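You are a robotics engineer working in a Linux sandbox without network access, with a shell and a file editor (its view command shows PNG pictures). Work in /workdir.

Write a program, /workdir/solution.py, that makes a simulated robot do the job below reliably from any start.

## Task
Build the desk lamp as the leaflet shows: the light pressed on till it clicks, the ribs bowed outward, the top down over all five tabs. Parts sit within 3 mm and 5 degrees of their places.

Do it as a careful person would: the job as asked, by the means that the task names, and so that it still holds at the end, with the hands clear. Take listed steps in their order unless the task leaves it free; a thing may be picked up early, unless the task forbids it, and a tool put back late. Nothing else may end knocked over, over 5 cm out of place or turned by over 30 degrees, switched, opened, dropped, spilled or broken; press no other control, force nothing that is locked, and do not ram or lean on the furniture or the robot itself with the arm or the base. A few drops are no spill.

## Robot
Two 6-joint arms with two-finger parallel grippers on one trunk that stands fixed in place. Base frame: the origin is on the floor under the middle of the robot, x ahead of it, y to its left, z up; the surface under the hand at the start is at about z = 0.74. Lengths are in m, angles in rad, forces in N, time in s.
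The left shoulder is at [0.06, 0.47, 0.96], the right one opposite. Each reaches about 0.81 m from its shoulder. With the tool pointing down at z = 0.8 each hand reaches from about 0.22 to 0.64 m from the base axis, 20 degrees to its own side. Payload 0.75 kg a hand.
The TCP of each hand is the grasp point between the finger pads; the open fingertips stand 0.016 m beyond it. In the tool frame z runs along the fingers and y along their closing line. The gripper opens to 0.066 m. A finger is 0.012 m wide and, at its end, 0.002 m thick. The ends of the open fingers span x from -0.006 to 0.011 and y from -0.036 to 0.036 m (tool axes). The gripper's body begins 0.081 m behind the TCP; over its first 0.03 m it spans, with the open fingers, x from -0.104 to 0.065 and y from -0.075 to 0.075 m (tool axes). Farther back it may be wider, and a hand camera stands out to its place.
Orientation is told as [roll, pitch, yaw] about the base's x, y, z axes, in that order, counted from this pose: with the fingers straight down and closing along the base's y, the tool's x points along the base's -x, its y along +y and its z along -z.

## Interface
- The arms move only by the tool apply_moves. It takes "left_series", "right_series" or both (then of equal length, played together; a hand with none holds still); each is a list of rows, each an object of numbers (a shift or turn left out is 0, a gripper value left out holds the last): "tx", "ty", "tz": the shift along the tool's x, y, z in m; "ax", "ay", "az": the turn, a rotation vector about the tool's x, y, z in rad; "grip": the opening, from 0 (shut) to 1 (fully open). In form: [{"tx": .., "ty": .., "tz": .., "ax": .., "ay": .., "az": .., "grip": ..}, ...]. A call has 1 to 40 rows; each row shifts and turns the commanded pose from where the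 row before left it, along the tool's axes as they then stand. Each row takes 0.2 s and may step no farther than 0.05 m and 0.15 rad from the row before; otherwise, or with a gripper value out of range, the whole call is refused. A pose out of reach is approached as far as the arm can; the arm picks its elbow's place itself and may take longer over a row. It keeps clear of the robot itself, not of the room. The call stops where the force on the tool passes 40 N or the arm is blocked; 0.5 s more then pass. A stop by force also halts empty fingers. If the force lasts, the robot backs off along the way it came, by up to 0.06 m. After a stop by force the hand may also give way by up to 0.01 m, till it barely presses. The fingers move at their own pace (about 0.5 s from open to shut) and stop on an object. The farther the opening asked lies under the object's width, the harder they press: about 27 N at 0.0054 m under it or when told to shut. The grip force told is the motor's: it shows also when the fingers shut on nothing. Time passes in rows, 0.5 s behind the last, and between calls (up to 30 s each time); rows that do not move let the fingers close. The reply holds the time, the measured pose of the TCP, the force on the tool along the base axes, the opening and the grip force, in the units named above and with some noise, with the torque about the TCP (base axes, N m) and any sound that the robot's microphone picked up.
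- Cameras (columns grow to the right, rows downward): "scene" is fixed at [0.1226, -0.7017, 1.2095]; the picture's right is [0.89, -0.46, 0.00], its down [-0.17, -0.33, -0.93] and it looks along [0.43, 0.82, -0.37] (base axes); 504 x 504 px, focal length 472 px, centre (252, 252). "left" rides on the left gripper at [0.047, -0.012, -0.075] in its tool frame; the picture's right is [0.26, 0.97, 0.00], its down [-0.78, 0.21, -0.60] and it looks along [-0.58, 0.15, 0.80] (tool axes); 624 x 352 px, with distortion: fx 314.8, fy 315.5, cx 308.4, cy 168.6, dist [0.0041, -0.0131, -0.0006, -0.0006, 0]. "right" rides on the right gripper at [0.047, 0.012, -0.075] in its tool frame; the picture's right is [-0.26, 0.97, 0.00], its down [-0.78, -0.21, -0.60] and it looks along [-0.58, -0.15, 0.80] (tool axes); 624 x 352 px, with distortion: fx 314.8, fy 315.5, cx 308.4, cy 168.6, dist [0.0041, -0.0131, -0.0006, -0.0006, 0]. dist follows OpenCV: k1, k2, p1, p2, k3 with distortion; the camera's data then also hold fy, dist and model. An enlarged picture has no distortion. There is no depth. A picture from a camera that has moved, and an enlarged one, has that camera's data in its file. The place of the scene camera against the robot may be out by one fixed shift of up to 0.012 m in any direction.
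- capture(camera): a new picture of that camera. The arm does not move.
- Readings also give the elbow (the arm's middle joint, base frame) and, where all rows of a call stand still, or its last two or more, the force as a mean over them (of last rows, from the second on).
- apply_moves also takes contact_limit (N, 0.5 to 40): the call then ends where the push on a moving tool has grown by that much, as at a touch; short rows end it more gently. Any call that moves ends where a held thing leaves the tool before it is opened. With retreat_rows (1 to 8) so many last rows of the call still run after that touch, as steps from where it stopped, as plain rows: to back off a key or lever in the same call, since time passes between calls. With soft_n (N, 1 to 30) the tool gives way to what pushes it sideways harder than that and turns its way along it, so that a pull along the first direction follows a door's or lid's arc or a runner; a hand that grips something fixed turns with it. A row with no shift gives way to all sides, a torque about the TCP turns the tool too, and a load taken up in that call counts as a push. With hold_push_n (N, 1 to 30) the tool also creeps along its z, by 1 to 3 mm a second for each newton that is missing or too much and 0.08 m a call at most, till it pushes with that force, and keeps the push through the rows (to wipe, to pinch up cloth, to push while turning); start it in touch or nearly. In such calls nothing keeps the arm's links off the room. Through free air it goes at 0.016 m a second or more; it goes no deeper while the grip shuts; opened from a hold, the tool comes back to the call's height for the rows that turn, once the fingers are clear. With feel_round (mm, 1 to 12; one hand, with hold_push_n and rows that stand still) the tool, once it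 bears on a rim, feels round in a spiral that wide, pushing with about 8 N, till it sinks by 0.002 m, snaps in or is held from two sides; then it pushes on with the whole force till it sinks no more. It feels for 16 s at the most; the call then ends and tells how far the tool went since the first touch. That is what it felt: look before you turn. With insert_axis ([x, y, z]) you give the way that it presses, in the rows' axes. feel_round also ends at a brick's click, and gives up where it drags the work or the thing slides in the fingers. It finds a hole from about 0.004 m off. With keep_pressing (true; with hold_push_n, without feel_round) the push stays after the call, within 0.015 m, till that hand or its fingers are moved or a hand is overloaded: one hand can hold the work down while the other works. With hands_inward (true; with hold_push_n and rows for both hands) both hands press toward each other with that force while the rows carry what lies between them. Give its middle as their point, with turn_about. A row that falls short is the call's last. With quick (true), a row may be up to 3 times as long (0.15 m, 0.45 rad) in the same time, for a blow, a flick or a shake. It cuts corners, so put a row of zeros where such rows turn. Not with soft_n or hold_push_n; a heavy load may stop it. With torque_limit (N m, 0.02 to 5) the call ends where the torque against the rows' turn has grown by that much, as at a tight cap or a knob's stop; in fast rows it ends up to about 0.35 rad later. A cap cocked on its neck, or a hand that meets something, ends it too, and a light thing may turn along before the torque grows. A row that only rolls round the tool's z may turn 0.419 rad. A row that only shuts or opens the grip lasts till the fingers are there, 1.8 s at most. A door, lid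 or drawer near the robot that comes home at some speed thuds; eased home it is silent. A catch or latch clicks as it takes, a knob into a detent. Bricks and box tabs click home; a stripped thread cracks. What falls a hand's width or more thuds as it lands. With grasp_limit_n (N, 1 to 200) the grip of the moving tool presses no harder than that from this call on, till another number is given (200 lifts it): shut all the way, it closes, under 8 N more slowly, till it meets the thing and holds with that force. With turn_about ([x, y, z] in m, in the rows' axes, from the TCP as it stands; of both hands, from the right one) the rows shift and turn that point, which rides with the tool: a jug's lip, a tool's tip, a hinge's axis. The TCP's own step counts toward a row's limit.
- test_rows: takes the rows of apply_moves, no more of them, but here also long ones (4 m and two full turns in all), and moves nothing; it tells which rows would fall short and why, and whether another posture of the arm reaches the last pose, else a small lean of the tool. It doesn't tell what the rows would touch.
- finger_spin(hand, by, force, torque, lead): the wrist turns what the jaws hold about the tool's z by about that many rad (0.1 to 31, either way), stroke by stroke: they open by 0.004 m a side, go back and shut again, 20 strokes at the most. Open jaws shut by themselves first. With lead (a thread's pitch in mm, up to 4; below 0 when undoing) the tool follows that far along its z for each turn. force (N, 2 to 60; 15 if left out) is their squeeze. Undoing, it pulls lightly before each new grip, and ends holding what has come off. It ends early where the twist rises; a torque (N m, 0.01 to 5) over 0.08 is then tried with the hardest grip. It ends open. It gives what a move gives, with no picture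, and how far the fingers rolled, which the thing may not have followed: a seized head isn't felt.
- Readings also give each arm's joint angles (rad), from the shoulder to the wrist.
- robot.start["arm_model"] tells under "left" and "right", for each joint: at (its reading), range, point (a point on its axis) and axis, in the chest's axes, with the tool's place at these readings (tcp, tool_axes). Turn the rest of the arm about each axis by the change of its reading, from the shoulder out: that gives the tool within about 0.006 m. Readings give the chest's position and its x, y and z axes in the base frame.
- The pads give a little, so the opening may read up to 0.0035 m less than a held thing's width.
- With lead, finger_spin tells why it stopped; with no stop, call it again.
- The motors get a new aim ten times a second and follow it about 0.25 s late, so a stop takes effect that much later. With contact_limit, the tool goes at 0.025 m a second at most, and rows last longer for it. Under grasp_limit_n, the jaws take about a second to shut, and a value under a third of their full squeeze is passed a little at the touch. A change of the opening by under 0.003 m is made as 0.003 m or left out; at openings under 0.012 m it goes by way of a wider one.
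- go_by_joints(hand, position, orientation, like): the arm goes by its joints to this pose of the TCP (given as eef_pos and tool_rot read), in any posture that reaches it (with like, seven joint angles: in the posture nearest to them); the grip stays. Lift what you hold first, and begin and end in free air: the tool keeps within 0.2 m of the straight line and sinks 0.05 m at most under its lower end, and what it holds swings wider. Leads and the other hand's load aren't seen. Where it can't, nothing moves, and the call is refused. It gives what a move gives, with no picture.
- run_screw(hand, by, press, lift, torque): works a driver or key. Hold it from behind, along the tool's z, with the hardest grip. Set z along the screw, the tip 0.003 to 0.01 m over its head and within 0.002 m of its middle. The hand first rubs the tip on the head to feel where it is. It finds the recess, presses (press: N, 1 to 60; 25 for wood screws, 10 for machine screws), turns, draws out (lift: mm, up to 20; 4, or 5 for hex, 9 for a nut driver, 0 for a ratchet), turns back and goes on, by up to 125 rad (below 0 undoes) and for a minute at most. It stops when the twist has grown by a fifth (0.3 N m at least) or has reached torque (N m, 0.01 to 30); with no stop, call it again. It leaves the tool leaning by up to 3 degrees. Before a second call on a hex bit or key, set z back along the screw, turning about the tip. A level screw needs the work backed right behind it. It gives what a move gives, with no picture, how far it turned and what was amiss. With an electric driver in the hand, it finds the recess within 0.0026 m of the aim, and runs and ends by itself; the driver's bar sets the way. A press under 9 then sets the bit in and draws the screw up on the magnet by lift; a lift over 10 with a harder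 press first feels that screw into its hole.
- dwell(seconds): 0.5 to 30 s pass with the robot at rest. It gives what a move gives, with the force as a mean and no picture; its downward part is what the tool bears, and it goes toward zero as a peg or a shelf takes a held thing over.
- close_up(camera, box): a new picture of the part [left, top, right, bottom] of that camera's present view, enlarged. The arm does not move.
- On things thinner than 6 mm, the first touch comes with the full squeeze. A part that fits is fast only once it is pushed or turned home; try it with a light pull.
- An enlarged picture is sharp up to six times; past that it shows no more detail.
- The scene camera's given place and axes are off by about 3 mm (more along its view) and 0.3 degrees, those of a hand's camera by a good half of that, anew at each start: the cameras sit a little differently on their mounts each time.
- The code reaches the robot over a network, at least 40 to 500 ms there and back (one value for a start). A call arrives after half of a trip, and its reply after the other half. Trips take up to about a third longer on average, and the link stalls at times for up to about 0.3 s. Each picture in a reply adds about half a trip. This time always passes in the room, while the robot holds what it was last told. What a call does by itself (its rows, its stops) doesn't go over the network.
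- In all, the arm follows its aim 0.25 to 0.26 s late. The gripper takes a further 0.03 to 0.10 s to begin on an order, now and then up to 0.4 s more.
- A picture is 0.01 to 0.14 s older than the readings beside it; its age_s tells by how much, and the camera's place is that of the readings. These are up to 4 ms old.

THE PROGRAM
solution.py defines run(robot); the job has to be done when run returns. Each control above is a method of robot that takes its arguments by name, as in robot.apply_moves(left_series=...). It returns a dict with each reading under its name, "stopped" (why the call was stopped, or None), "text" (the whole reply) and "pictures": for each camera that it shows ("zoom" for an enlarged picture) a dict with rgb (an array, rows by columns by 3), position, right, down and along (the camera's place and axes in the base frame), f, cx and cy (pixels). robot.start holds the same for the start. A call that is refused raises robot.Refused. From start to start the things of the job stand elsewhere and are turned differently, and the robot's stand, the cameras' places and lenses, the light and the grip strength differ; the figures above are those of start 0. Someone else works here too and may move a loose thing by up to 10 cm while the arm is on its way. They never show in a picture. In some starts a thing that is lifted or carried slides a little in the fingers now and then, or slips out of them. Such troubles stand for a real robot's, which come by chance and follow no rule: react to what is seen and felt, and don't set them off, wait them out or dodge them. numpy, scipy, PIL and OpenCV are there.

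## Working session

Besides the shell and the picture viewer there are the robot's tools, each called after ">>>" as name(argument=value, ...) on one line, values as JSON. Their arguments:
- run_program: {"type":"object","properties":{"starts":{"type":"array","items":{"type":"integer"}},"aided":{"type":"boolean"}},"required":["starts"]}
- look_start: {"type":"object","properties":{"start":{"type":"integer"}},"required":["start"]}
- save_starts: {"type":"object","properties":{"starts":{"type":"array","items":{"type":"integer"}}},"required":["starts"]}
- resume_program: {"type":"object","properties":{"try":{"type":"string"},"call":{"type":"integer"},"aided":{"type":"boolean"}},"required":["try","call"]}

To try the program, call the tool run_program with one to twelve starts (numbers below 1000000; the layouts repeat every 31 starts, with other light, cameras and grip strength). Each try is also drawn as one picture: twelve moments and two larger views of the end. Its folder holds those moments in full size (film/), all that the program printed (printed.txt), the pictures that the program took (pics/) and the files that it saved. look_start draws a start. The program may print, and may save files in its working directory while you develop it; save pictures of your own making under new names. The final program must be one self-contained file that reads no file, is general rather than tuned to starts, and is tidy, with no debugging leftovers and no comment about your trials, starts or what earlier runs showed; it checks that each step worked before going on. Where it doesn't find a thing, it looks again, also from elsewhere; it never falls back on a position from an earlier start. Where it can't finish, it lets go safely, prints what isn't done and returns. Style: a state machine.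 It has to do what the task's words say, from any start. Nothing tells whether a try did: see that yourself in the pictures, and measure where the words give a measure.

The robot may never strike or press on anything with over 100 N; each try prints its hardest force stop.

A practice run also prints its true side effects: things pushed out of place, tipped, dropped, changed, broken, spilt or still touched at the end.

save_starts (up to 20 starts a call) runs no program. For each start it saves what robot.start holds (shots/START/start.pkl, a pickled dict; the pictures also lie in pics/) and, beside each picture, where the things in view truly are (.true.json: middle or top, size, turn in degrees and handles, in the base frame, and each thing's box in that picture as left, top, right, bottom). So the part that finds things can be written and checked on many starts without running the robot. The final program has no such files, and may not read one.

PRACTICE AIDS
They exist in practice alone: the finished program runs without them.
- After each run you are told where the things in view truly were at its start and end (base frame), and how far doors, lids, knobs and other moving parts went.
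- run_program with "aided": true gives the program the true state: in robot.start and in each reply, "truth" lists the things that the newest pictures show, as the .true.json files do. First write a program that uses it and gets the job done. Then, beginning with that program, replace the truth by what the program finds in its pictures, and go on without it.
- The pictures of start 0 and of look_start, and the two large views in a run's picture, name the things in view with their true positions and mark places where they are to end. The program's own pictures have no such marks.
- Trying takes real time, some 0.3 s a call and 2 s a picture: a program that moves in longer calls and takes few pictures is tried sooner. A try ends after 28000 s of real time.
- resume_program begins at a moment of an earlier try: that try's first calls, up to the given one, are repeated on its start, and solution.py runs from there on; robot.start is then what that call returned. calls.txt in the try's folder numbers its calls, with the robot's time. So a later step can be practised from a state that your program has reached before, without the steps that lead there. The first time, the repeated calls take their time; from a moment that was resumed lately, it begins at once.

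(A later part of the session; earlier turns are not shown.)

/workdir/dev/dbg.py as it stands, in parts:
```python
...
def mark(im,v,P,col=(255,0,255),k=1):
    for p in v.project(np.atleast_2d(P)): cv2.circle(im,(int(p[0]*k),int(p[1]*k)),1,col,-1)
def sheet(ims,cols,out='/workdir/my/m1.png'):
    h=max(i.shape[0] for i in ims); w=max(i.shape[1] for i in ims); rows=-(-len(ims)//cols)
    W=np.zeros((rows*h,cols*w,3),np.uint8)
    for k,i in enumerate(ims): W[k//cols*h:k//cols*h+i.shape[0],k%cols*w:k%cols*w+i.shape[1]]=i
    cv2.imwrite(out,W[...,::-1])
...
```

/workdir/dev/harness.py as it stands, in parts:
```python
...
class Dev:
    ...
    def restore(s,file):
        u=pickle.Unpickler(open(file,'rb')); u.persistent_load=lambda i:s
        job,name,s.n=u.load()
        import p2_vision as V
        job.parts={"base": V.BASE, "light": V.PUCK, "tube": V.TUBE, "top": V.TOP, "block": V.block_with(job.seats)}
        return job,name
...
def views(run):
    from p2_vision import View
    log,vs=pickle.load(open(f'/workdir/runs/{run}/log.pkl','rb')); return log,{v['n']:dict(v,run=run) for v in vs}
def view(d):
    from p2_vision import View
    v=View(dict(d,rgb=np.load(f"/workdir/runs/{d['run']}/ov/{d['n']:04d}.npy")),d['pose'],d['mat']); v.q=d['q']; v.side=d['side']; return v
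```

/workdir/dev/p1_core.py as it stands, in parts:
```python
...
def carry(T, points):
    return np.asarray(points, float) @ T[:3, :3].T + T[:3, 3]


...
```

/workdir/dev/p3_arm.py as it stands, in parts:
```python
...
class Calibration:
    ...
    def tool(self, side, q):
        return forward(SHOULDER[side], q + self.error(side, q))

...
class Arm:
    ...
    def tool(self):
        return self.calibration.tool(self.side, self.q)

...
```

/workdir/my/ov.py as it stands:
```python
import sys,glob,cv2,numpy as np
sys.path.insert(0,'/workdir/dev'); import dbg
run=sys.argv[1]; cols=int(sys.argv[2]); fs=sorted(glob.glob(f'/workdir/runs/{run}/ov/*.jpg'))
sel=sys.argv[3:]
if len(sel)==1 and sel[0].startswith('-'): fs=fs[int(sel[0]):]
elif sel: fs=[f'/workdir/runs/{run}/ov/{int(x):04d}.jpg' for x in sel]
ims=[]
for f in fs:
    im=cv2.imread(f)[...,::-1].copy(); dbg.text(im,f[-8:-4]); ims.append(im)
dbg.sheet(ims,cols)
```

```bash
cd /workdir/runs; grep -v -E "settle|at grasp|gripped|in hand|before|  rib |bring at" 038_start1/notes.txt | cut -c1-170
```

```text
0|0 == survey real 0
15|17   spotted base 1.000 [540.4 88.2 765.0]
18|22   sight left 1.000 0.977 215 d [-5.0 -4.2 -4.7] tilt 2.1 rise 2.9
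22|28   sight left 1.000 0.986 214 d [-1.07 0.68 -1.17] tilt 0.779 rise -1.589
26|35   sight left 1.000 0.991 219 d [0.30 0.60 -0.00] tilt 0.645 rise 2.0
30|41   sight left 1.000 0.990 208 d [0.10 0.04 -1.39] tilt 0.128 rise 0.339
34|48   sight right 1.000 0.977 208 d [-2.3 9.3 -3.8] tilt 4.1 rise 6.0
38|54   sight right 1.000 0.976 206 d [-0.1 2.4 -0.2] tilt 0.069 rise -1.761
42|60   sight right 0.964 0.986 207 d [1.9 1.6 1.5] tilt 0.672 rise 4.5
45|65   sight right 0.821 0.976 202 d [2.3 3.6 5.2] tilt 0.409 rise 2.5
45|65   spotted block 0.894 [454.0 -254.0 760.0]
45|65   spotted light 0.958 [589.6 -51.5 740.0]
45|65   spotted tube 0.453 [363.3 115.3 740.0]
45|65   spotted top 1.000 [457.0 290.0 746.0]
45|65 == decide real 108
45|65 == place_base real 108
45|65   shift top left [505.0 425.0 746.0] (0, 0.0)
50|80   measure top 1.000 0.975 197 d [-0.87 0.41 0.39] tilt 0.086
53|86   measure top 1.000 0.922 83 d [0.27 0.01 0.66] tilt 0.033
56|90   measure top 1.000 0.949 75 d [1.9 -0.2 0.5] tilt 0.177
62|103 == decide real 154
62|103 == place_base real 154
67|109   measure base 1.000 0.991 218 d [-0.21 0.22 0.21] tilt 0.021
71|118   measure base 1.000 0.989 91 d [-0.02 -0.28 0.28] tilt 0.029
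74|121   measure base 1.000 0.946 106 d [-0.02 0.09 0.25] tilt 0.087
75|127   slid [-5.7 -8.0 -1.0] 15.6
79|133 == study_base real 196
83|139   sight left 1.000 0.969 252 d [1.2 -2.9 -0.2] tilt 0.123 rise 0.134
87|145   sight left 1.000 0.954 227 d [-0.26 -0.50 -0.33] tilt 0.580 rise 2.1
91|152   sight left 1.000 0.979 233 d [0.48 0.02 0.01] tilt 0.622 rise 2.2
95|160   sight left 1.000 0.954 226 d [0.56 -0.20 0.11] tilt 0.228 rise 0.531
99|166   sight left 1.000 0.954 229 d [0.25 0.05 -0.00] tilt 0.361 rise 0.902
99|166 == decide real 238
99|166 == take_part real 238
104|174   measure block 0.848 0.597 371 d [0.81 1.04 -1.41] tilt 0.563
110|187   measure block 1.000 0.833 95 d [-2.4 -0.3 -0.8] tilt 0.518
114|194   measure block 1.000 0.754 86 d [-0.57 -0.19 0.37] tilt 0.550
117|201   slid block [-0.39 -1.14 -0.09] [0.24 0.37 0.59] 59.4
122|207   measure block 1.000 0.843 113 d [7.2 16.5 -2.3] tilt 0.708
122|207 == decide real 291
122|207 == take_part real 291
122|207   shift light right [355.0 25.0 740.0] (-0.3, 0.5)
127|216   measure light 1.000 0.792 76 d [-1.30 1.01 0.44] tilt 0.155
131|225   measure light 1.000 0.812 78 d [-1.15 0.11 1.45] tilt 0.198
134|229   measure light 1.000 0.769 70 d [0.7 1.7 0.3] tilt 0.445
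140|242 == decide real 329
140|242 == take_part real 329
146|250   measure light 1.000 0.802 77 d [4.4 4.2 0.3] tilt 0.052
150|259   measure light 1.000 0.917 88 d [0.06 -0.26 0.25] tilt 0.018
153|263   measure light 1.000 0.837 72 d [0.13 -0.77 0.08] tilt 0.136
153|263 == press_light real 358
156|271   base here 0.968 90 [-0.3 -0.0 -0.2 -1.3 -2.4 0.1]
156|271   held 0.882 75 [0.1 -0.0 0.0 -3.2 -0.3 -0.0]
159|278   tap 0 [-0.1 -0.0 -2.8] [-0.03 -0.05 -0.02] [-2.6 1.2 3.4]
160|279   push 8 [-0.2 0.0 6.2] [-0.4 0.5 6.5]
161|280   push 12 [-0.4 0.2 4.8] [0.3 0.2 11.6]
162|282   >> None | heard: snap
162|282   push 16 [-0.39 0.17 0.33] [1.2 -1.0 12.2]
166|288 == decide real 398
166|288 == take_part real 398
171|294   measure tube 0.391 0.993 143 d [-3.4 0.4 1.2] tilt 0.403
174|300   measure tube 1.000 0.949 94 d [-0.46 0.16 -0.09] tilt 0.270
177|304   measure tube 1.000 0.983 113 d [-1.38 1.19 -0.13] tilt 0.067
177|304 == set_tube real 420
180|311   base here 0.957 45 [-0.0 -0.4 -0.6 -0.4 1.4 1.8]
180|311   held 0.966 112 [-0.1 0.0 -0.0 0.7 -0.7 10.5]
183|317   tap 0 [-0.6 1.1 -6.7] [0.20 0.16 -0.06] [-1.20 0.00 -0.60]
184|320   lowered [1.18 -0.97 0.69] [-0.18 -0.22 -0.08] [-1.5 1.4 4.7]
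192|331   seated tube 0.875 126 [0.02 0.53 1.09] 0.416
192|331 == decide real 458
192|331 == fetch_block real 458
197|336   measure block 0.691 0.261 162 d [2.1 -1.6 -1.6] tilt 0.271
197|336 !! TROUBLE fetch_block the block is not where it was
197|336 == recover real 468
199|340 == survey real 470
212|353   spotted base 0.857 [440.5 268.0 765.0]
212|353   spotted block 0.757 [454.0 -287.5 760.0]
212|353   spotted top 1.000 [507.0 424.0 746.0]
212|353 == decide real 509
212|353 == study_base real 509
215|371   sight left 0.851 0.966 170 d [-2.4 -0.9 0.0] tilt 0.230 rise 0.416
219|378   sight left 0.839 0.960 144 d [0.33 0.32 -0.19] tilt 0.310 rise 0.888
223|385   sight left 0.821 0.980 149 d [0.23 0.20 0.03] tilt 0.408 rise 1.305
227|394   sight left 0.821 0.921 139 d [-0.29 0.56 -0.13] tilt 0.324 rise 1.111
231|401   sight left 0.821 0.955 147 d [-0.79 -0.06 -0.06] tilt 0.291 rise 1.111
231|401 == decide real 566
231|401 == fetch_block real 566
236|409   measure block 0.724 0.440 273 d [0.4 1.1 -2.5] tilt 0.440
242|421   measure block 1.000 0.775 93 d [-2.9 1.1 -0.2] tilt 0.662
246|429   measure block 1.000 0.807 88 d [-0.17 -0.01 0.75] tilt 0.724
249|440   slid block [-4.7 0.9 0.2] [0.11 -0.07 -0.63] 59.4
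254|446   measure block 1.000 0.650 78 d [7.8 13.6 0.5] tilt 0.679
254|446 == decide real 625
254|446 == take_rib real 625
258|454   measure block 0.634 0.361 173 d [3.4 6.1 -2.2] tilt 1.099
268|474 == set_rib real 661
271|484   base here 0.963 77 [0.5 0.1 0.5 -3.7 -0.3 2.6]
272|484   held 0.855 147 [-0.4 0.4 -0.2 -0.7 10.6 -5.2]
272|484   held 0.978 131 [-0.5 0.4 -0.2 -0.7 12.5 -3.7]
272|484   slot 0.948 73 [0.3 -0.1 0.0 0.0 0.0 -1.9]
276|493   tap 0 [1.9 -1.9 -2.7] [-0.42 -0.41 0.04] [0.1 -0.7 2.9]
277|496   lowered [12.2 -5.9 10.7] [-1.2 -1.6 0.2] [-1.1 2.7 9.5]
278|497   lowered [21.4 -2.6 0.7] [-0.35 -0.83 0.29] [-0.6 3.3 5.2]
283|503   stands 0.063 21 [-2.1 -0.7 3.4] [1.7 0.3 -0.1]
283|503 == decide real 711
283|503 == take_rib real 711
286|509   measure block 0.708 0.423 186 d [-0.7 -0.9 2.2] tilt 1.210
295|526 == set_rib real 746
298|535   base here 0.873 69 [0.2 0.3 -0.0 -0.3 -0.7 3.4]
299|535   held 0.871 162 [0.3 0.5 -0.2 -2.0 5.0 -4.2]
299|535   held 0.991 111 [0.4 0.5 -0.2 -0.6 2.0 -2.3]
299|535   slot 0.993 143 [0.2 -0.1 0.0 -0.0 0.1 -2.5]
303|544   tap 0 [0.7 1.1 -7.0] [0.03 0.05 0.19] [0.40 -0.20 -1.30]
304|546   lowered [0.80 -0.12 -0.47] [-0.36 0.08 -0.07] [-1.3 0.9 2.4]
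309|553   stands 0.944 252 [-0.2 0.2 -2.6] [0.01 -0.39 -0.17]
309|553 == decide real 786
309|553 == take_rib real 786
312|558   measure block 0.740 0.565 209 d [3.4 2.5 -9.6] tilt 0.504
322|577 == set_rib real 814
325|584   base here 0.932 68 [-0.2 0.3 -0.4 -1.1 1.0 5.1]
326|584   held 0.906 164 [-1.2 0.3 -0.3 -1.4 31.2 -6.3]
326|584   held 0.958 92 [-1.1 0.3 0.0 0.4 27.7 -4.1]
326|584   slot 0.921 70 [0.1 -0.1 0.0 0.0 0.0 -3.3]
330|594   tap 0 [-0.2 -0.4 -5.9] [-0.01 0.18 0.05] [-0.70 0.30 -0.30]
331|596   lowered [-0.4 -0.5 -2.5] [-0.07 -0.00 0.06] [-0.4 -0.8 1.6]
336|602   stands 0.914 213 [0.0 -0.1 -2.8] [-0.11 -0.37 -0.18]
336|602 == decide real 853
336|602 == take_rib real 853
339|606   measure block 0.790 0.536 173 d [-0.4 1.9 1.0] tilt 0.924
348|624 == set_rib real 879
351|632   base here 0.857 60 [-0.0 0.1 0.0 0.6 -2.1 6.2]
352|632   held 0.918 157 [-0.4 0.3 -0.1 -2.0 28.1 -8.6]
352|632   held 0.977 85 [-0.1 0.4 0.1 0.6 20.9 -4.0]
352|632   slot 0.976 80 [0.1 -0.2 0.0 0.0 0.1 -4.7]
356|641   tap 0 [0.0 -0.6 -7.0] [0.02 -0.10 0.21] [1.10 -0.40 -0.80]
357|643   lowered [-0.3 -0.3 -2.2] [0.18 -0.08 0.25] [0.40 0.30 -0.60]
362|650   stands 0.947 231 [0.20 0.23 -1.48] [-0.02 -0.05 -0.13]
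362|650 == decide real 920
362|650 == take_rib real 920
365|654   measure block 0.806 0.559 138 d [-3.1 -4.2 5.6] tilt 0.748
373|669 == set_rib real 941
376|679   base here 0.969 31 [0.9 -0.3 -0.2 -0.4 -1.1 4.9]
377|679   held 0.835 162 [-0.2 0.3 -0.1 -1.7 16.3 -5.8]
377|679   held 0.982 109 [-0.2 0.4 -0.3 -0.3 16.4 -3.0]
377|679   slot 0.987 78 [0.0 -0.1 0.0 0.0 0.1 -2.5]
381|689   tap 0 [-0.8 -0.7 -6.0] [0.02 -0.10 -0.21] [-1.30 -0.20 -0.80]
382|691   lowered [0.03 -0.08 -1.36] [0.13 -0.24 -0.26] [0.2 -0.7 2.3]
387|697   stands 0.964 242 [-1.49 -0.77 -1.23] [-0.07 0.61 -0.27]
387|697 == decide real 986
387|697 == take_part real 986
392|705   measure top 1.000 0.960 194 d [-2.6 -1.9 1.2] tilt 0.101
395|711   measure top 1.000 0.956 87 d [-0.42 0.08 0.14] tilt 0.093
398|715   measure top 1.000 0.987 78 d [-0.60 0.09 0.59] tilt 0.133
398|715 == set_top real 1009
401|723   base here 0.000 0 [0.00 0.00 0.00 0.00 0.00 0.00]
401|723   held 0.873 69 [-0.1 0.0 -0.1 -2.4 -2.1 0.4]
404|729   tap 0 [-1.8 2.1 -8.4] [0.20 0.18 0.12] [0.30 -0.10 -1.10]
405|731   lowered [-0.72 0.98 -0.75] [-0.28 -0.23 0.08] [1.4 0.2 4.3]
411|739   seated top 0.505 101 [-1.42 -0.05 -0.92] 2.8
411|739 == decide real 1047
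411|739 == return_block real 1047
415|744   measure block 0.988 0.801 165 d [3.3 1.9 -8.4] tilt 0.225
421|755   measure block 1.000 0.959 187 d [-7.0 -5.8 10.6] tilt 0.354
425|763   measure block 1.000 0.978 181 d [0.28 0.58 0.77] tilt 0.297
428|774   slid block [0.85 -1.47 0.13] [-0.22 -0.07 0.48] 59.4
433|780   measure block 1.000 0.971 200 d [7.9 19.8 -1.1] tilt 0.415
433|780 == decide real 1094
433|780 == return_block real 1094
437|785   measure block 1.000 0.830 171 d [0.1 2.5 1.9] tilt 0.189
443|797   measure block 1.000 0.979 188 d [-0.0 -2.7 -1.5] tilt 0.403
447|804   measure block 1.000 0.966 199 d [-0.43 0.24 0.29] tilt 0.415
449|808 !! TROUBLE return_block the fingers missed the block
449|808 == recover real 1129
454|817 == survey real 1136
467|832   spotted block 1.000 [478.9 -211.4 760.0]
467|832 == decide real 1163
467|832 == return_block real 1163
471|840   measure block 1.000 0.903 186 d [2.8 0.5 0.1] tilt 0.214
477|852   measure block 1.000 0.942 179 d [-0.9 -1.5 -2.9] tilt 0.509
481|859   measure block 1.000 0.985 203 d [-1.6 0.7 1.1] tilt 0.402
483|863 !! TROUBLE return_block the fingers missed the block
483|863 == recover real 1192
488|872 == survey real 1197
501|886   spotted block 1.000 [495.1 -190.8 760.0]
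501|886 == decide real 1220
501|886 == return_block real 1220
505|895   measure block 1.000 0.893 184 d [2.7 -0.2 -0.5] tilt 0.228
511|907   measure block 1.000 0.963 184 d [-3.0 -1.6 -1.5] tilt 0.344
515|914   measure block 1.000 0.956 197 d [-0.19 0.06 0.61] tilt 0.360
517|919 !! TROUBLE return_block the fingers missed the block
517|919 == recover real 1254
522|927 == survey real 1259
535|941   spotted block 1.000 [512.7 -171.2 760.0]
535|941 == decide real 1283
535|941 == return_block real 1283
539|950   measure block 1.000 0.893 184 d [0.34 -0.76 0.23] tilt 0.162
545|962   measure block 1.000 0.969 186 d [-2.2 -1.7 -2.4] tilt 0.387
549|969   measure block 1.000 0.947 195 d [-0.38 0.34 0.95] tilt 0.319
552|977   slid block [2.1 -1.0 -0.5] [0.22 0.25 0.37] 59.4
557|983   measure block 1.000 0.979 191 d [0.76 0.02 -1.11] tilt 0.425
557|983 == decide real 1329
557|983 == inspect real 1329
Traceback (most recent call last):
  File "/workdir/dev/harness.py", line 64, in main
    job=Job(dev); job.run(job.survey)
                  ~~~~~~~^^^^^^^^^^^^
  File "/workdir/dev/p5_job.py", line 55, in run
    print("Not done: " + ", ".join(self.undone()) if self.undone() else "The lamp is built.")
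                                                     ~~~~~~~~~~~^^
  File "/workdir/dev/p5_job.py", line 60, in undone
    return steps + ["the block is not back in its place"] * self.block_away()
                   ~~~~~~~~~~~~~~~~~~~~~~~~~~~~~~~~~~~~~~~^~~~~~~~~~~~~~~~~~~
TypeError: can't multiply sequence by non-int of type 'numpy.bool'
```

View /workdir/runs/038_start1/film.png

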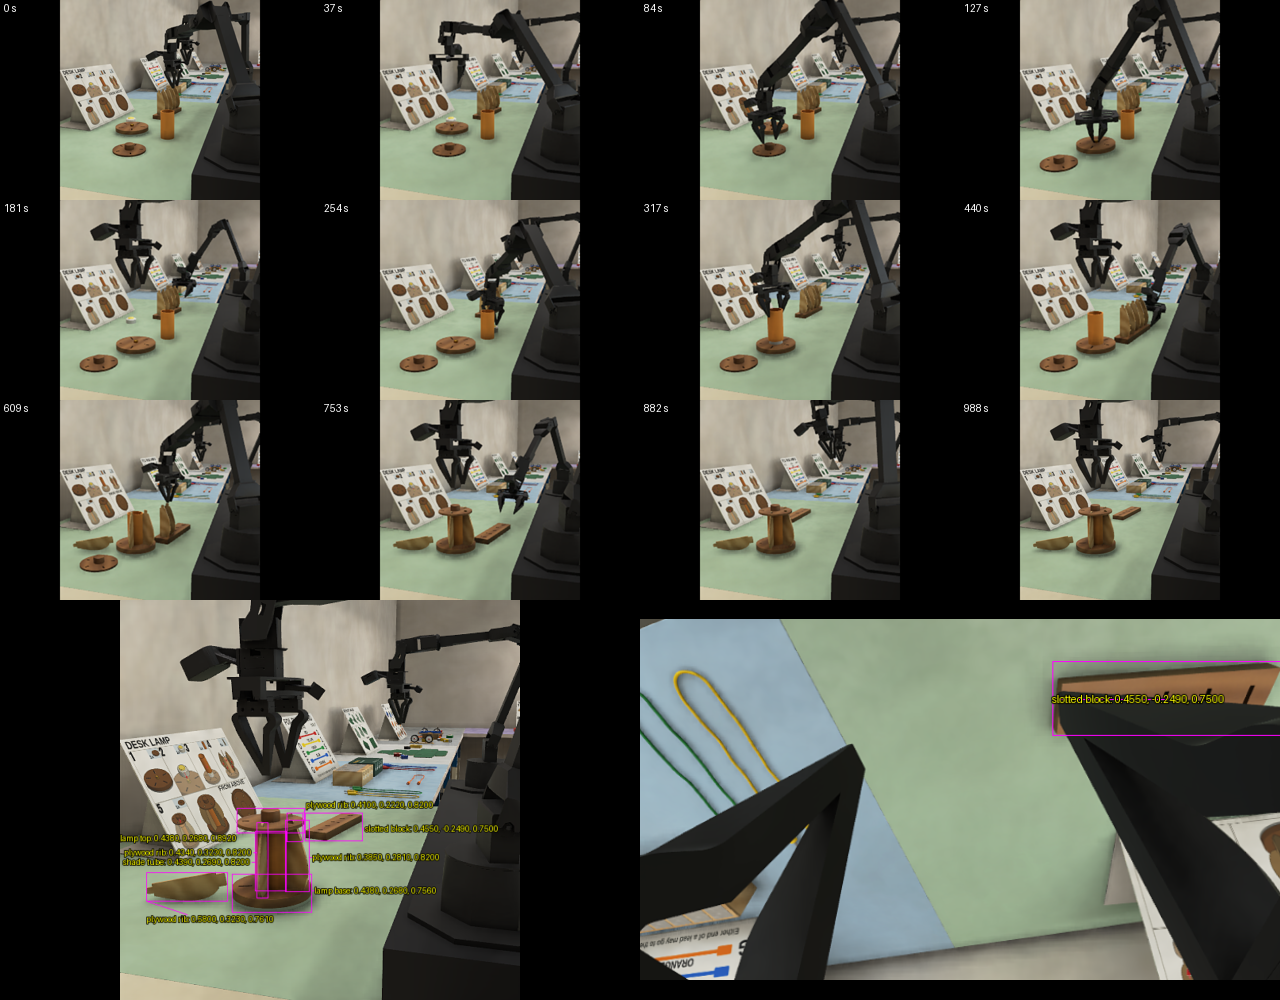

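```bash
cd /workdir/runs; for s in 2 3 4; do echo "#### $s"; grep -E "tap|lowered|stands|TROUBLE|seated|  slot|slid|snap|match" 038_start$s/notes.txt | cut -c1-130; done
```

```text
#### 2
52|87   slid [-7.3 -13.6 0.1] 15.5
95|160   tap 0 [0.0 -0.3 -2.0] [-0.08 -0.10 -0.21] [-2.2 1.1 0.9]
101|171   tap 1 [-0.7 0.7 -2.4] [-0.35 -0.12 -0.01] [-3.3 1.3 3.3]
107|182   tap 2 [0.2 -0.3 -2.0] [0.14 -0.09 -0.11] [-3.0 2.7 1.6]
112|190   tap 3 [0.3 -0.6 -3.2] [0.09 -0.10 -0.14] [-3.5 1.3 4.5]
115|194   >> None | heard: snap
155|258   tap 0 [-1.3 0.8 -7.7] [0.10 0.17 -0.07] [1.10 0.50 -0.10]
156|260   lowered [0.60 0.02 0.24] [-0.13 -0.37 -0.07] [-1.9 0.8 4.9]
164|270   seated tube 0.903 130 [0.47 0.75 1.11] 0.402
182|306   slid block [-5.6 3.1 0.5] [0.06 0.17 -0.66] 59.6
203|344   slot 0.993 143 [0.3 -0.2 0.0 -0.0 0.1 -2.4]
206|351   tap 0 [0.9 -0.9 -3.2] [-0.19 -0.22 0.01] [-0.8 0.7 2.2]
207|353   lowered [6.8 -4.5 10.8] [-1.03 -1.32 -0.02] [-4.1 2.3 10.2]
208|355   lowered [15.3 -2.7 1.6] [-0.39 -0.67 0.42] [-0.1 2.9 5.4]
208|355 !! TROUBLE set_rib the rib sticks on its way down
213|362   slot 0.989 89 [0.1 -0.2 0.0 -0.0 0.0 -5.4]
216|370   tap 0 [0.7 -0.3 -4.9] [-0.02 -0.26 -0.05] [-0.90 0.70 -0.60]
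217|372   lowered [8.6 -1.2 4.9] [-0.72 -1.05 0.41] [-0.5 2.3 2.7]
218|374   lowered [14.7 -1.2 0.7] [-0.53 -0.76 0.10] [-1.0 2.7 2.1]
223|380   stands 0.186 66 [0.9 1.4 9.7] [-3.2 -0.1 0.5]
239|411   slot 1.000 144 [0.1 -0.2 0.0 -0.0 0.1 -2.7]
242|418   tap 0 [-0.3 0.5 -7.6] [-0.03 -0.01 -0.07] [0.4 0.8 -2.0]
243|420   lowered [-0.2 0.5 -1.6] [-0.20 0.07 -0.01] [-0.50 0.20 0.10]
248|426   stands 0.941 239 [-0.16 -0.40 -1.20] [-0.06 0.12 -0.05]
263|453   slot 0.949 74 [0.1 -0.2 0.0 0.0 0.0 -2.9]
266|460   tap 0 [-0.6 0.0 -6.7] [-0.05 0.00 -0.03] [-0.50 -0.50 -0.50]
267|462   lowered [-0.3 0.2 -1.7] [0.05 -0.03 0.10] [-1.9 1.2 2.9]
272|468   stands 0.926 251 [-0.6 -0.4 -2.7] [-0.10 -0.15 -0.20]
288|496   slot 0.958 138 [0.1 -0.3 0.0 -0.0 0.1 -4.0]
291|503   tap 0 [-0.8 0.3 -3.1] [0.19 -0.05 -0.18] [-1.40 0.80 0.30]
292|506   lowered [-0.39 0.84 -1.40] [0.01 -0.20 -0.11] [0.2 -0.6 3.2]
297|512   stands 0.938 240 [-0.72 -0.19 -0.53] [-0.07 0.26 -0.17]
314|544   slot 0.980 99 [0.63 -0.23 0.03 -0.01 0.13 -0.03]
318|553   tap 0 [0.6 -0.3 -3.1] [-0.01 -0.18 -0.10] [-0.8 0.9 1.5]
319|555   lowered [3.0 -0.1 -1.8] [0.25 -0.38 0.13] [1.6 -0.2 1.6]
324|562   stands 0.934 268 [-0.21 -0.11 -1.33] [-0.16 0.02 0.08]
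342|595   tap 0 [-0.5 1.2 -6.4] [0.15 0.09 0.04] [0.0 1.5 -0.9]
343|597   lowered [-0.43 1.01 -0.65] [-0.27 -0.16 0.08] [-0.30 0.50 0.20]
349|604   seated top 0.450 90 [-2.8 1.4 -1.0] 9.2
365|631 !! TROUBLE return_block the fingers missed the block
399|685 !! TROUBLE return_block the fingers missed the block
434|746   slid block [0.83 -0.87 -0.41] [0.49 0.14 0.28] 59.6
#### 3
69|117   slid [-16.9 -4.5 0.7] 15.5
111|189   tap 0 [-0.4 0.4 -2.9] [0.08 -0.04 -0.27] [-2.8 1.4 5.0]
115|195   >> None | heard: snap
153|260   tap 0 [-1.3 0.3 -7.8] [0.20 0.38 -0.10] [0.20 -0.40 -1.40]
154|262   lowered [0.64 -0.72 -0.24] [-0.20 -0.18 0.02] [0.2 -0.1 6.6]
162|273   seated tube 0.924 133 [-0.47 0.60 1.29] 0.401
180|310   slid block [-4.5 3.0 0.9] [0.09 0.23 -0.36] 59.5
203|354   slot 0.973 73 [0.3 -0.1 0.0 0.0 0.0 -1.7]
207|364   tap 0 [0.1 0.3 -2.4] [0.09 -0.10 -0.21] [-1.10 1.00 -0.20]
210|366   slot 0.991 105 [0.2 -0.2 0.0 -0.0 0.1 -4.8]
213|373   tap 1 [0.8 0.7 -2.3] [-0.13 -0.38 -0.08] [-2.1 -0.1 1.3]
216|375   slot 0.965 139 [0.2 -0.1 0.0 -0.0 0.1 -2.0]
220|385   tap 2 [-0.7 -0.0 -6.7] [0.19 0.04 -0.07] [-1.5 0.2 -1.7]
221|387   lowered [-0.36 -0.29 -1.33] [0.07 -0.23 -0.08] [0.40 0.30 1.20]
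226|394   stands 0.913 221 [-0.36 -0.18 -0.54] [0.13 0.07 -0.15]
242|428   slot 0.975 79 [0.0 -0.2 0.0 -0.0 0.1 -2.0]
245|435   tap 0 [1.1 0.6 -7.0] [0.00 -0.11 0.14] [-0.60 -0.60 -1.10]
246|437   lowered [1.3 -1.4 2.4] [-0.53 -0.15 -0.23] [-0.3 1.5 9.0]
247|439   lowered [1.5 -4.7 2.1] [-0.74 -0.16 -0.22] [-3.7 2.4 13.1]
247|439 !! TROUBLE set_rib the rib sticks on its way down
252|447   slot 0.972 140 [0.1 -0.2 0.0 -0.0 0.1 -3.0]
256|456   tap 0 [1.4 0.8 -6.9] [-0.10 -0.08 0.02] [-0.60 0.60 -1.10]
257|458   lowered [1.8 -4.3 7.7] [-1.21 -0.15 0.07] [-3.5 0.8 13.4]
258|460   lowered [1.7 -8.0 7.7] [-1.02 -0.11 0.06] [-6.4 3.4 18.3]
258|460 !! TROUBLE set_rib the rib sticks on its way down
263|468   slot 0.986 142 [0.12 -0.01 0.04 -0.01 0.13 -1.04]
267|478   tap 0 [1.2 -7.9 6.9] [-1.7 -0.3 -0.0] [-1.2 1.6 17.0]
270|480   slot 0.939 77 [0.1 -0.1 0.0 -0.0 0.1 -2.7]
274|489   tap 1 [6.4 -3.1 3.6] [-1.18 -0.47 0.54] [-1.8 3.1 15.5]
277|491   slot 0.985 67 [0.1 -0.2 -0.0 0.0 -0.0 -3.2]
281|501   tap 2 [0.4 -6.2 3.6] [-1.17 -0.33 -0.22] [-0.3 0.3 15.4]
284|503   slot 0.925 62 [-0.0 -0.4 0.0 0.0 0.0 -6.9]
288|512   tap 3 [0.4 1.6 -8.7] [0.26 -0.08 -0.08] [0.10 0.00 -0.80]
289|514   lowered [0.8 -1.9 3.0] [-0.87 -0.21 -0.28] [-1.8 0.4 13.6]
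290|516   lowered [1.3 -5.9 2.6] [-0.77 -0.32 -0.25] [-3.9 2.0 16.7]
290|516 !! TROUBLE set_rib the rib sticks on its way down
295|524   slot 0.969 63 [-0.1 -0.3 0.0 0.0 0.0 -7.0]
299|533   tap 0 [0.9 1.5 -9.0] [0.27 -0.26 0.16] [0.80 -1.00 -1.20]
300|536   lowered [1.3 -1.6 2.9] [-0.59 -0.29 0.17] [-1.8 1.2 11.8]
301|537   lowered [1.8 -5.4 2.6] [-0.60 -0.41 0.05] [-2.7 1.9 14.1]
301|537 !! TROUBLE set_rib the rib sticks on its way down
306|546   slot 0.976 83 [0.1 -0.1 0.0 -0.0 0.1 -2.3]
310|555   tap 0 [0.2 1.4 -6.0] [-0.03 -0.02 0.09] [-1.0 -0.3 -1.5]
311|557   lowered [0.9 -0.6 2.4] [-0.54 -0.35 0.18] [-2.2 0.6 7.2]
312|559   lowered [1.4 -3.6 2.3] [-0.56 -0.39 -0.22] [-1.3 0.0 11.8]
312|559 !! TROUBLE set_rib the rib sticks on its way down
317|567   slot 0.986 70 [0.0 -0.0 0.0 0.0 0.0 -2.5]
321|576   tap 0 [0.4 2.3 -6.5] [0.33 -0.14 0.22] [0.70 -0.20 -0.70]
322|579   lowered [0.4 0.1 2.5] [-0.31 -0.12 -0.06] [0.5 -0.2 6.6]
323|580   lowered [0.5 -2.9 2.3] [-0.51 -0.13 -0.06] [-1.6 0.5 11.8]
323|580 !! TROUBLE set_rib the rib sticks on its way down
328|588   slot 0.947 72 [0.0 -0.2 0.0 0.0 0.1 -2.9]
332|597   tap 0 [0.8 1.7 -5.9] [0.37 -0.42 0.12] [-1.2 0.7 -1.6]
333|600   lowered [0.9 0.4 2.1] [-0.22 -0.33 -0.03] [0.2 0.5 6.0]
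334|601   lowered [1.0 -2.4 2.0] [-0.47 -0.33 -0.05] [-2.0 0.2 11.5]
334|601 !! TROUBLE set_rib the rib sticks on its way down
339|609   slot 0.985 67 [-0.0 -0.2 0.0 0.0 0.0 -4.8]
343|619   tap 0 [1.1 -0.2 2.0] [-0.32 -0.40 -0.25] [-2.3 2.2 7.2]
346|621   slot 0.951 137 [0.1 -0.2 0.0 -0.0 0.1 -2.7]
350|630   tap 1 [-0.0 2.1 -6.1] [0.25 -0.17 -0.13] [1.10 -0.90 -1.40]
351|632   lowered [0.7 0.6 1.7] [-0.27 -0.32 -0.07] [-0.8 0.2 4.8]
352|634   lowered [1.1 -3.1 1.4] [-0.57 -0.41 -0.13] [-1.3 0.8 11.2]
357|640   stands 0.901 237 [-0.44 -0.09 -1.35] [-0.12 0.06 -0.12]
373|671   slot 0.827 67 [-0.3 -0.3 -0.0 0.0 -0.0 -4.4]
376|678   tap 0 [0.9 -0.3 -6.6] [0.04 -0.08 0.04] [0.40 -0.10 -0.30]
377|681   lowered [0.1 -1.1 2.7] [-0.05 0.15 -0.26] [-3.9 2.0 11.3]
378|682   lowered [-3.6 -2.1 2.5] [-0.23 0.80 -0.26] [-5.6 3.7 15.5]
378|682 !! TROUBLE set_rib the rib sticks on its way down
383|690   slot 0.815 66 [-0.3 -0.2 -0.0 -0.0 -0.0 -3.5]
386|698   tap 0 [1.0 -0.1 -7.0] [0.13 -0.01 -0.04] [0.30 -0.80 -1.20]
387|700   lowered [-0.20 -0.75 1.48] [0.04 0.22 0.02] [-4.6 1.9 11.0]
392|706   stands 0.885 224 [1.5 0.2 -2.5] [-0.0 -1.6 -0.2]
409|738   slot 0.985 135 [0.2 -0.2 0.0 -0.0 0.1 -3.3]
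413|747   tap 0 [1.1 -0.8 -6.5] [-0.06 -0.06 0.01] [0.1 -0.1 -1.5]
414|749   lowered [1.0 1.2 2.0] [0.42 0.25 0.01] [-0.1 -0.8 8.3]
415|751   lowered [0.2 4.5 1.8] [0.61 0.48 0.09] [-3.7 3.1 13.4]
415|751 !! TROUBLE set_rib the rib sticks on its way down
420|759   slot 0.952 79 [0.2 -0.1 0.0 -0.0 0.1 -3.0]
424|768   tap 0 [0.8 -1.2 -6.4] [-0.06 0.01 -0.05] [1.1 0.8 -1.5]
425|771   lowered [0.4 0.3 2.0] [0.36 0.27 -0.18] [-0.9 2.0 4.6]
426|772   lowered [0.2 3.9 1.6] [0.62 0.30 -0.00] [-1.8 1.0 11.3]
426|772 !! TROUBLE set_rib the rib sticks on its way down
431|780   slot 0.985 132 [0.2 -0.2 0.0 -0.0 0.1 -3.4]
435|790   tap 0 [0.6 -0.9 -6.4] [0.02 0.05 -0.17] [0.2 0.3 -2.5]
436|792   lowered [0.58 0.15 0.93] [0.29 0.19 -0.28] [0.2 0.3 2.5]
441|798   stands 0.864 210 [0.1 -0.2 -2.1] [0.11 0.12 -0.16]
457|828   slot 0.885 69 [-0.1 -0.1 0.0 -0.0 0.0 -2.8]
460|836   tap 0 [0.6 0.1 -2.4] [0.26 -0.20 -0.13] [-1.40 1.40 1.10]
463|838   slot 0.908 69 [0.43 -0.17 0.00 -0.00 0.02 -1.37]
467|847   tap 1 [1.7 3.4 -0.8] [0.33 -0.46 -0.05] [-1.7 0.3 6.3]
470|849   slot 0.884 76 [0.49 -0.23 0.01 -0.00 0.03 -0.82]
473|857   tap 2 [1.4 0.4 -2.5] [0.30 -0.21 -0.08] [-0.40 1.30 1.20]
476|859   slot 0.934 71 [-0.2 -0.1 0.0 -0.0 0.0 -2.8]
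480|868   tap 3 [0.7 -0.2 -3.3] [0.09 0.03 -0.07] [-1.7 0.7 1.4]
481|871   lowered [0.9 -0.2 -1.6] [-0.06 -0.15 0.05] [-1.5 1.4 2.2]
486|877   stands 0.876 241 [-0.26 -0.01 -0.28] [0.02 0.25 -0.26]
522|943   tap 0 [-0.1 2.3 -7.6] [0.14 0.08 -0.00] [-2.1 1.0 -1.7]
523|945   lowered [0.14 0.91 -0.50] [-0.33 0.02 -0.00] [-0.5 0.8 1.8]
529|952   seated top 0.415 83 [-1.4 2.2 -2.3] 12.1
546|987   slid block [1.8 -2.1 0.6] [-0.03 0.23 0.32] 59.4
#### 4
69|110   slid [-4.3 -4.8 -1.6] 15.5
102|160 !! TROUBLE take_part the light is not where it was
151|238 !! TROUBLE take_part the light is not where it was
206|336   tap 0 [-0.4 0.5 -2.5] [-0.06 -0.03 -0.23] [-3.4 1.8 4.0]
212|346   tap 1 [-0.5 0.2 -2.5] [-0.23 0.02 -0.02] [-1.4 -0.1 4.5]
217|354   tap 2 [-0.2 -0.1 -2.1] [0.10 0.03 0.01] [-2.4 1.9 6.6]
223|364   tap 3 [-0.2 0.6 -2.2] [-0.07 -0.07 -0.39] [-2.3 -0.4 0.7]
228|372   tap 4 [-0.5 0.4 -2.5] [-0.13 0.01 -0.06] [-4.2 0.9 5.8]
234|382   tap 5 [-0.5 0.7 -2.3] [0.09 0.04 -0.30] [-3.9 0.3 3.7]
240|392   tap 6 [0.0 -0.5 -3.0] [0.06 -0.07 0.17] [-3.5 2.2 5.4]
244|396   >> None | heard: snap
253|407 !! TROUBLE take_part the tube is not where it was
306|499   tap 0 [-2.2 0.8 -7.0] [0.21 0.20 -0.10] [-0.9 -0.3 -1.6]
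307|501   lowered [-1.8 -0.1 -0.4] [-0.22 -0.21 0.27] [-1.7 0.1 0.0]
315|511   seated tube 0.931 134 [-0.39 0.14 1.28] 0.405
333|541   slid block [-4.5 -0.3 -0.0] [0.16 0.08 -0.60] 59.4
355|580   slot 1.000 70 [0.53 -0.09 0.01 0.00 0.04 -0.35]
359|588   tap 0 [1.2 -0.1 -3.0] [-0.21 -0.31 -0.16] [-1.9 1.2 2.9]
360|590   lowered [1.2 0.4 -2.1] [-0.17 -0.11 -0.04] [-1.4 0.7 2.4]
365|596   stands 0.816 239 [0.8 0.6 -2.0] [0.34 -0.44 -0.18]
381|625   slot 0.986 142 [0.25 -0.01 0.03 -0.01 0.13 -0.22]
385|634   tap 0 [0.2 -1.3 -3.7] [-0.37 0.19 0.08] [-1.0 -1.0 2.1]
386|636   lowered [0.0 -0.4 -1.9] [0.15 0.07 -0.09] [-1.7 -0.2 0.7]
391|642   stands 0.903 270 [0.2 -1.0 -4.0] [0.09 -0.73 -0.22]
407|670   slot 0.979 141 [0.1 -0.1 0.0 -0.0 0.1 -2.1]
411|678   tap 0 [0.1 -0.6 -6.6] [0.06 0.06 0.14] [0.10 -0.50 -1.00]
412|680   lowered [-0.14 -0.01 -1.07] [0.17 0.28 0.13] [-0.90 0.70 -0.60]
417|686   stands 0.805 219 [-0.18 -0.57 -1.47] [-0.09 -0.02 0.01]
433|713   slot 0.931 134 [0.2 0.1 0.0 -0.0 0.1 -3.1]
437|722   tap 0 [-0.1 -0.5 -6.9] [-0.15 0.09 -0.16] [0.8 -0.3 -1.7]
438|724   lowered [0.0 -0.5 -2.2] [0.20 0.03 -0.24] [0.6 0.3 2.6]
443|730   stands 0.853 232 [-0.76 -0.13 0.87] [-0.06 0.96 0.09]
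460|761   slot 0.951 137 [0.0 -0.1 0.0 -0.0 0.1 -2.4]
464|769   tap 0 [0.0 -0.1 -3.5] [0.09 -0.08 -0.09] [-0.60 0.50 1.20]
465|771   lowered [-0.1 -0.2 -1.8] [0.21 -0.19 -0.13] [0.1 0.0 2.3]
470|777   stands 0.822 236 [-0.63 0.28 -1.29] [0.09 -0.22 -0.22]
489|811   tap 0 [1.2 1.1 -7.2] [0.21 -0.08 -0.09] [0.10 0.20 -1.20]
490|813   lowered [0.39 -0.42 -0.49] [-0.27 0.21 -0.09] [2.2 -1.2 4.3]
496|820   seated top 0.385 77 [-2.2 1.1 -1.4] 9.0
512|846   slid block [0.06 0.09 -0.17] [0.20 -0.10 -0.10] 59.4
```

```bash
cd /workdir/dev; cat > t10.py <<'E'
from p5_job import *
import harness,dbg
ims=[]
for run,ns in (('038_start1',(114,425,447,549)),):
    log,vs=harness.views(run)
    job=harness.Dev.restore(type('X',(),{})(), f'/workdir/runs/{run}/ck_0411_return_block.pkl')[0]
    print(job.calibration.values['right']*1000)
    for n in ns:
        v=harness.view(vs[n]); im=cv2.imread(f'/workdir/runs/{run}/ov/{n:04d}.jpg')[...,::-1].copy()
        T=job.calibration.tool('right',v.q)
        dbg.mark(im,v,carry(T,[(x*MM,y*MM,16*MM) for x in (-3,3,9) for y in (-35,-33,33,35)]))
        dbg.mark(im,v,carry(T,[(3*MM,y*MM,(16+z)*MM) for z in (10,20,30,35) for y in (-33,33)]),(0,0,255))
        ims.append(im)
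dbg.sheet(ims,2)
E
python3 t10.py
```

```text
[ 17.28114917  -4.29438159   9.09822841 -55.72649227  -8.30558018
 -38.20958273  -1.91297683   7.08826553   9.69177528  -0.65974754
   0.58730882  -1.72030713  -1.86791475  -3.55892678  -2.76753972]
```

View /workdir/my/m1.png

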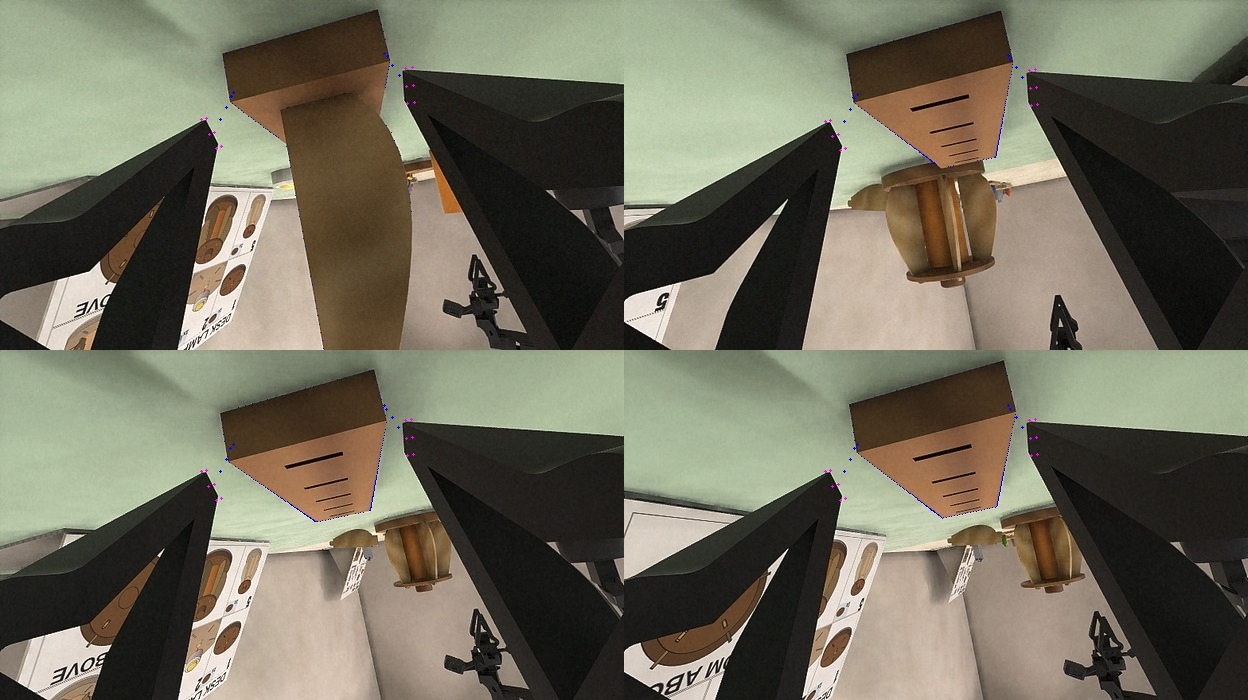

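```bash
cd /workdir/dev; python3 - <<'E'
import harness,glob
for run in ('028_start12','029_start12','030_start12','031_start12','032_start12','033_start12'):
    log,vs=harness.views(run); print(run,[(n,v['side'][0],int(v['f'])) for n,v in vs.items() if v['side']=='left'][:14])
E
cd ..; grep -E "^(23[0-9]|24[0-9]|25[0-9]|26[0-9])\|" runs/038_start3/notes.txt | cut -c1-130 | grep -v settle; python3 my/ov.py 038_start3 3 202 203 241 242 251 252 262 263 269
```

```text
028_start12 [(180, 'l', 327), (183, 'l', 501), (187, 'l', 333), (189, 'l', 337), (191, 'l', 336), (193, 'l', 336), (198, 'l', 336), (199, 'l', 314), (200, 'l', 1417)]
029_start12 [(201, 'l', 515), (210, 'l', 952), (220, 'l', 944), (230, 'l', 952), (240, 'l', 949), (250, 'l', 952), (260, 'l', 949)]
030_start12 [(201, 'l', 515), (212, 'l', 937), (219, 'l', 314), (231, 'l', 952), (238, 'l', 314), (250, 'l', 953), (257, 'l', 314)]
031_start12 [(201, 'l', 515)]
032_start12 [(201, 'l', 515), (209, 'l', 1434), (212, 'l', 1444), (216, 'l', 1435)]
033_start12 [(202, 'l', 314), (203, 'l', 1836), (204, 'l', 1136), (205, 'l', 888), (207, 'l', 314), (208, 'l', 1836), (210, 'l', 532), (214, 'l', 1435), (218, 'l', 1417), (222, 'l', 1417), (226, 'l', 1434), (230, 'l', 1424), (234, 'l', 1417), (238, 'l', 1417)]
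232|405   rib 0.649 50 [2.4 -0.3 -1.0] [-0.09 0.24 0.11]
236|413   rib 0.764 68 [-0.72 -0.14 -0.89] [0.04 -0.17 -0.12]
236|413   before [0.4 -0.3 -1.2 1.1 -2.4 -2.7]
238|418 == set_rib real 593
238|418   bring at 1.015
241|428   base here 0.857 60 [0.9 -0.2 0.5 -3.7 -3.5 2.9]
242|428   held 0.792 160 [3.9 -0.1 -0.4 -3.2 -33.3 -2.2]
242|428   held 0.977 86 [3.8 -0.1 -0.4 -2.1 -34.6 -0.1]
242|428   slot 0.975 79 [0.0 -0.2 0.0 -0.0 0.1 -2.0]
245|435   tap 0 [1.1 0.6 -7.0] [0.00 -0.11 0.14] [-0.60 -0.60 -1.10]
246|437   lowered [1.3 -1.4 2.4] [-0.53 -0.15 -0.23] [-0.3 1.5 9.0]
247|439   lowered [1.5 -4.7 2.1] [-0.74 -0.16 -0.22] [-3.7 2.4 13.1]
247|439 !! TROUBLE set_rib the rib sticks on its way down
247|439 == recover real 629
248|442 == set_rib real 633
248|442   bring at 1.006
251|447   base here 0.904 66 [1.0 -0.3 0.2 -2.8 -2.5 3.0]
252|447   held 0.779 159 [-0.7 -0.0 -0.2 -0.6 7.8 -3.2]
252|447   held 0.978 131 [-0.8 -0.0 -0.3 -1.0 10.4 -3.1]
252|447   slot 0.972 140 [0.1 -0.2 0.0 -0.0 0.1 -3.0]
256|456   tap 0 [1.4 0.8 -6.9] [-0.10 -0.08 0.02] [-0.60 0.60 -1.10]
257|458   lowered [1.8 -4.3 7.7] [-1.21 -0.15 0.07] [-3.5 0.8 13.4]
258|460   lowered [1.7 -8.0 7.7] [-1.02 -0.11 0.06] [-6.4 3.4 18.3]
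258|460 !! TROUBLE set_rib the rib sticks on its way down
258|460 == recover real 666
259|463 == set_rib real 671
259|463   bring at 1.006
262|468   base here 0.765 65 [0.7 -0.1 0.3 -1.4 -3.8 0.6]
263|468   held 0.732 150 [1.6 0.5 -0.4 3.7 -24.2 4.6]
263|468   held 0.882 90 [0.4 0.4 -0.4 -0.1 1.2 3.5]
263|468   slot 0.986 142 [0.12 -0.01 0.04 -0.01 0.13 -1.04]
267|478   tap 0 [1.2 -7.9 6.9] [-1.7 -0.3 -0.0] [-1.2 1.6 17.0]
269|480   base here 0.889 64 [0.7 0.1 0.2 -0.9 -1.4 2.6]
```

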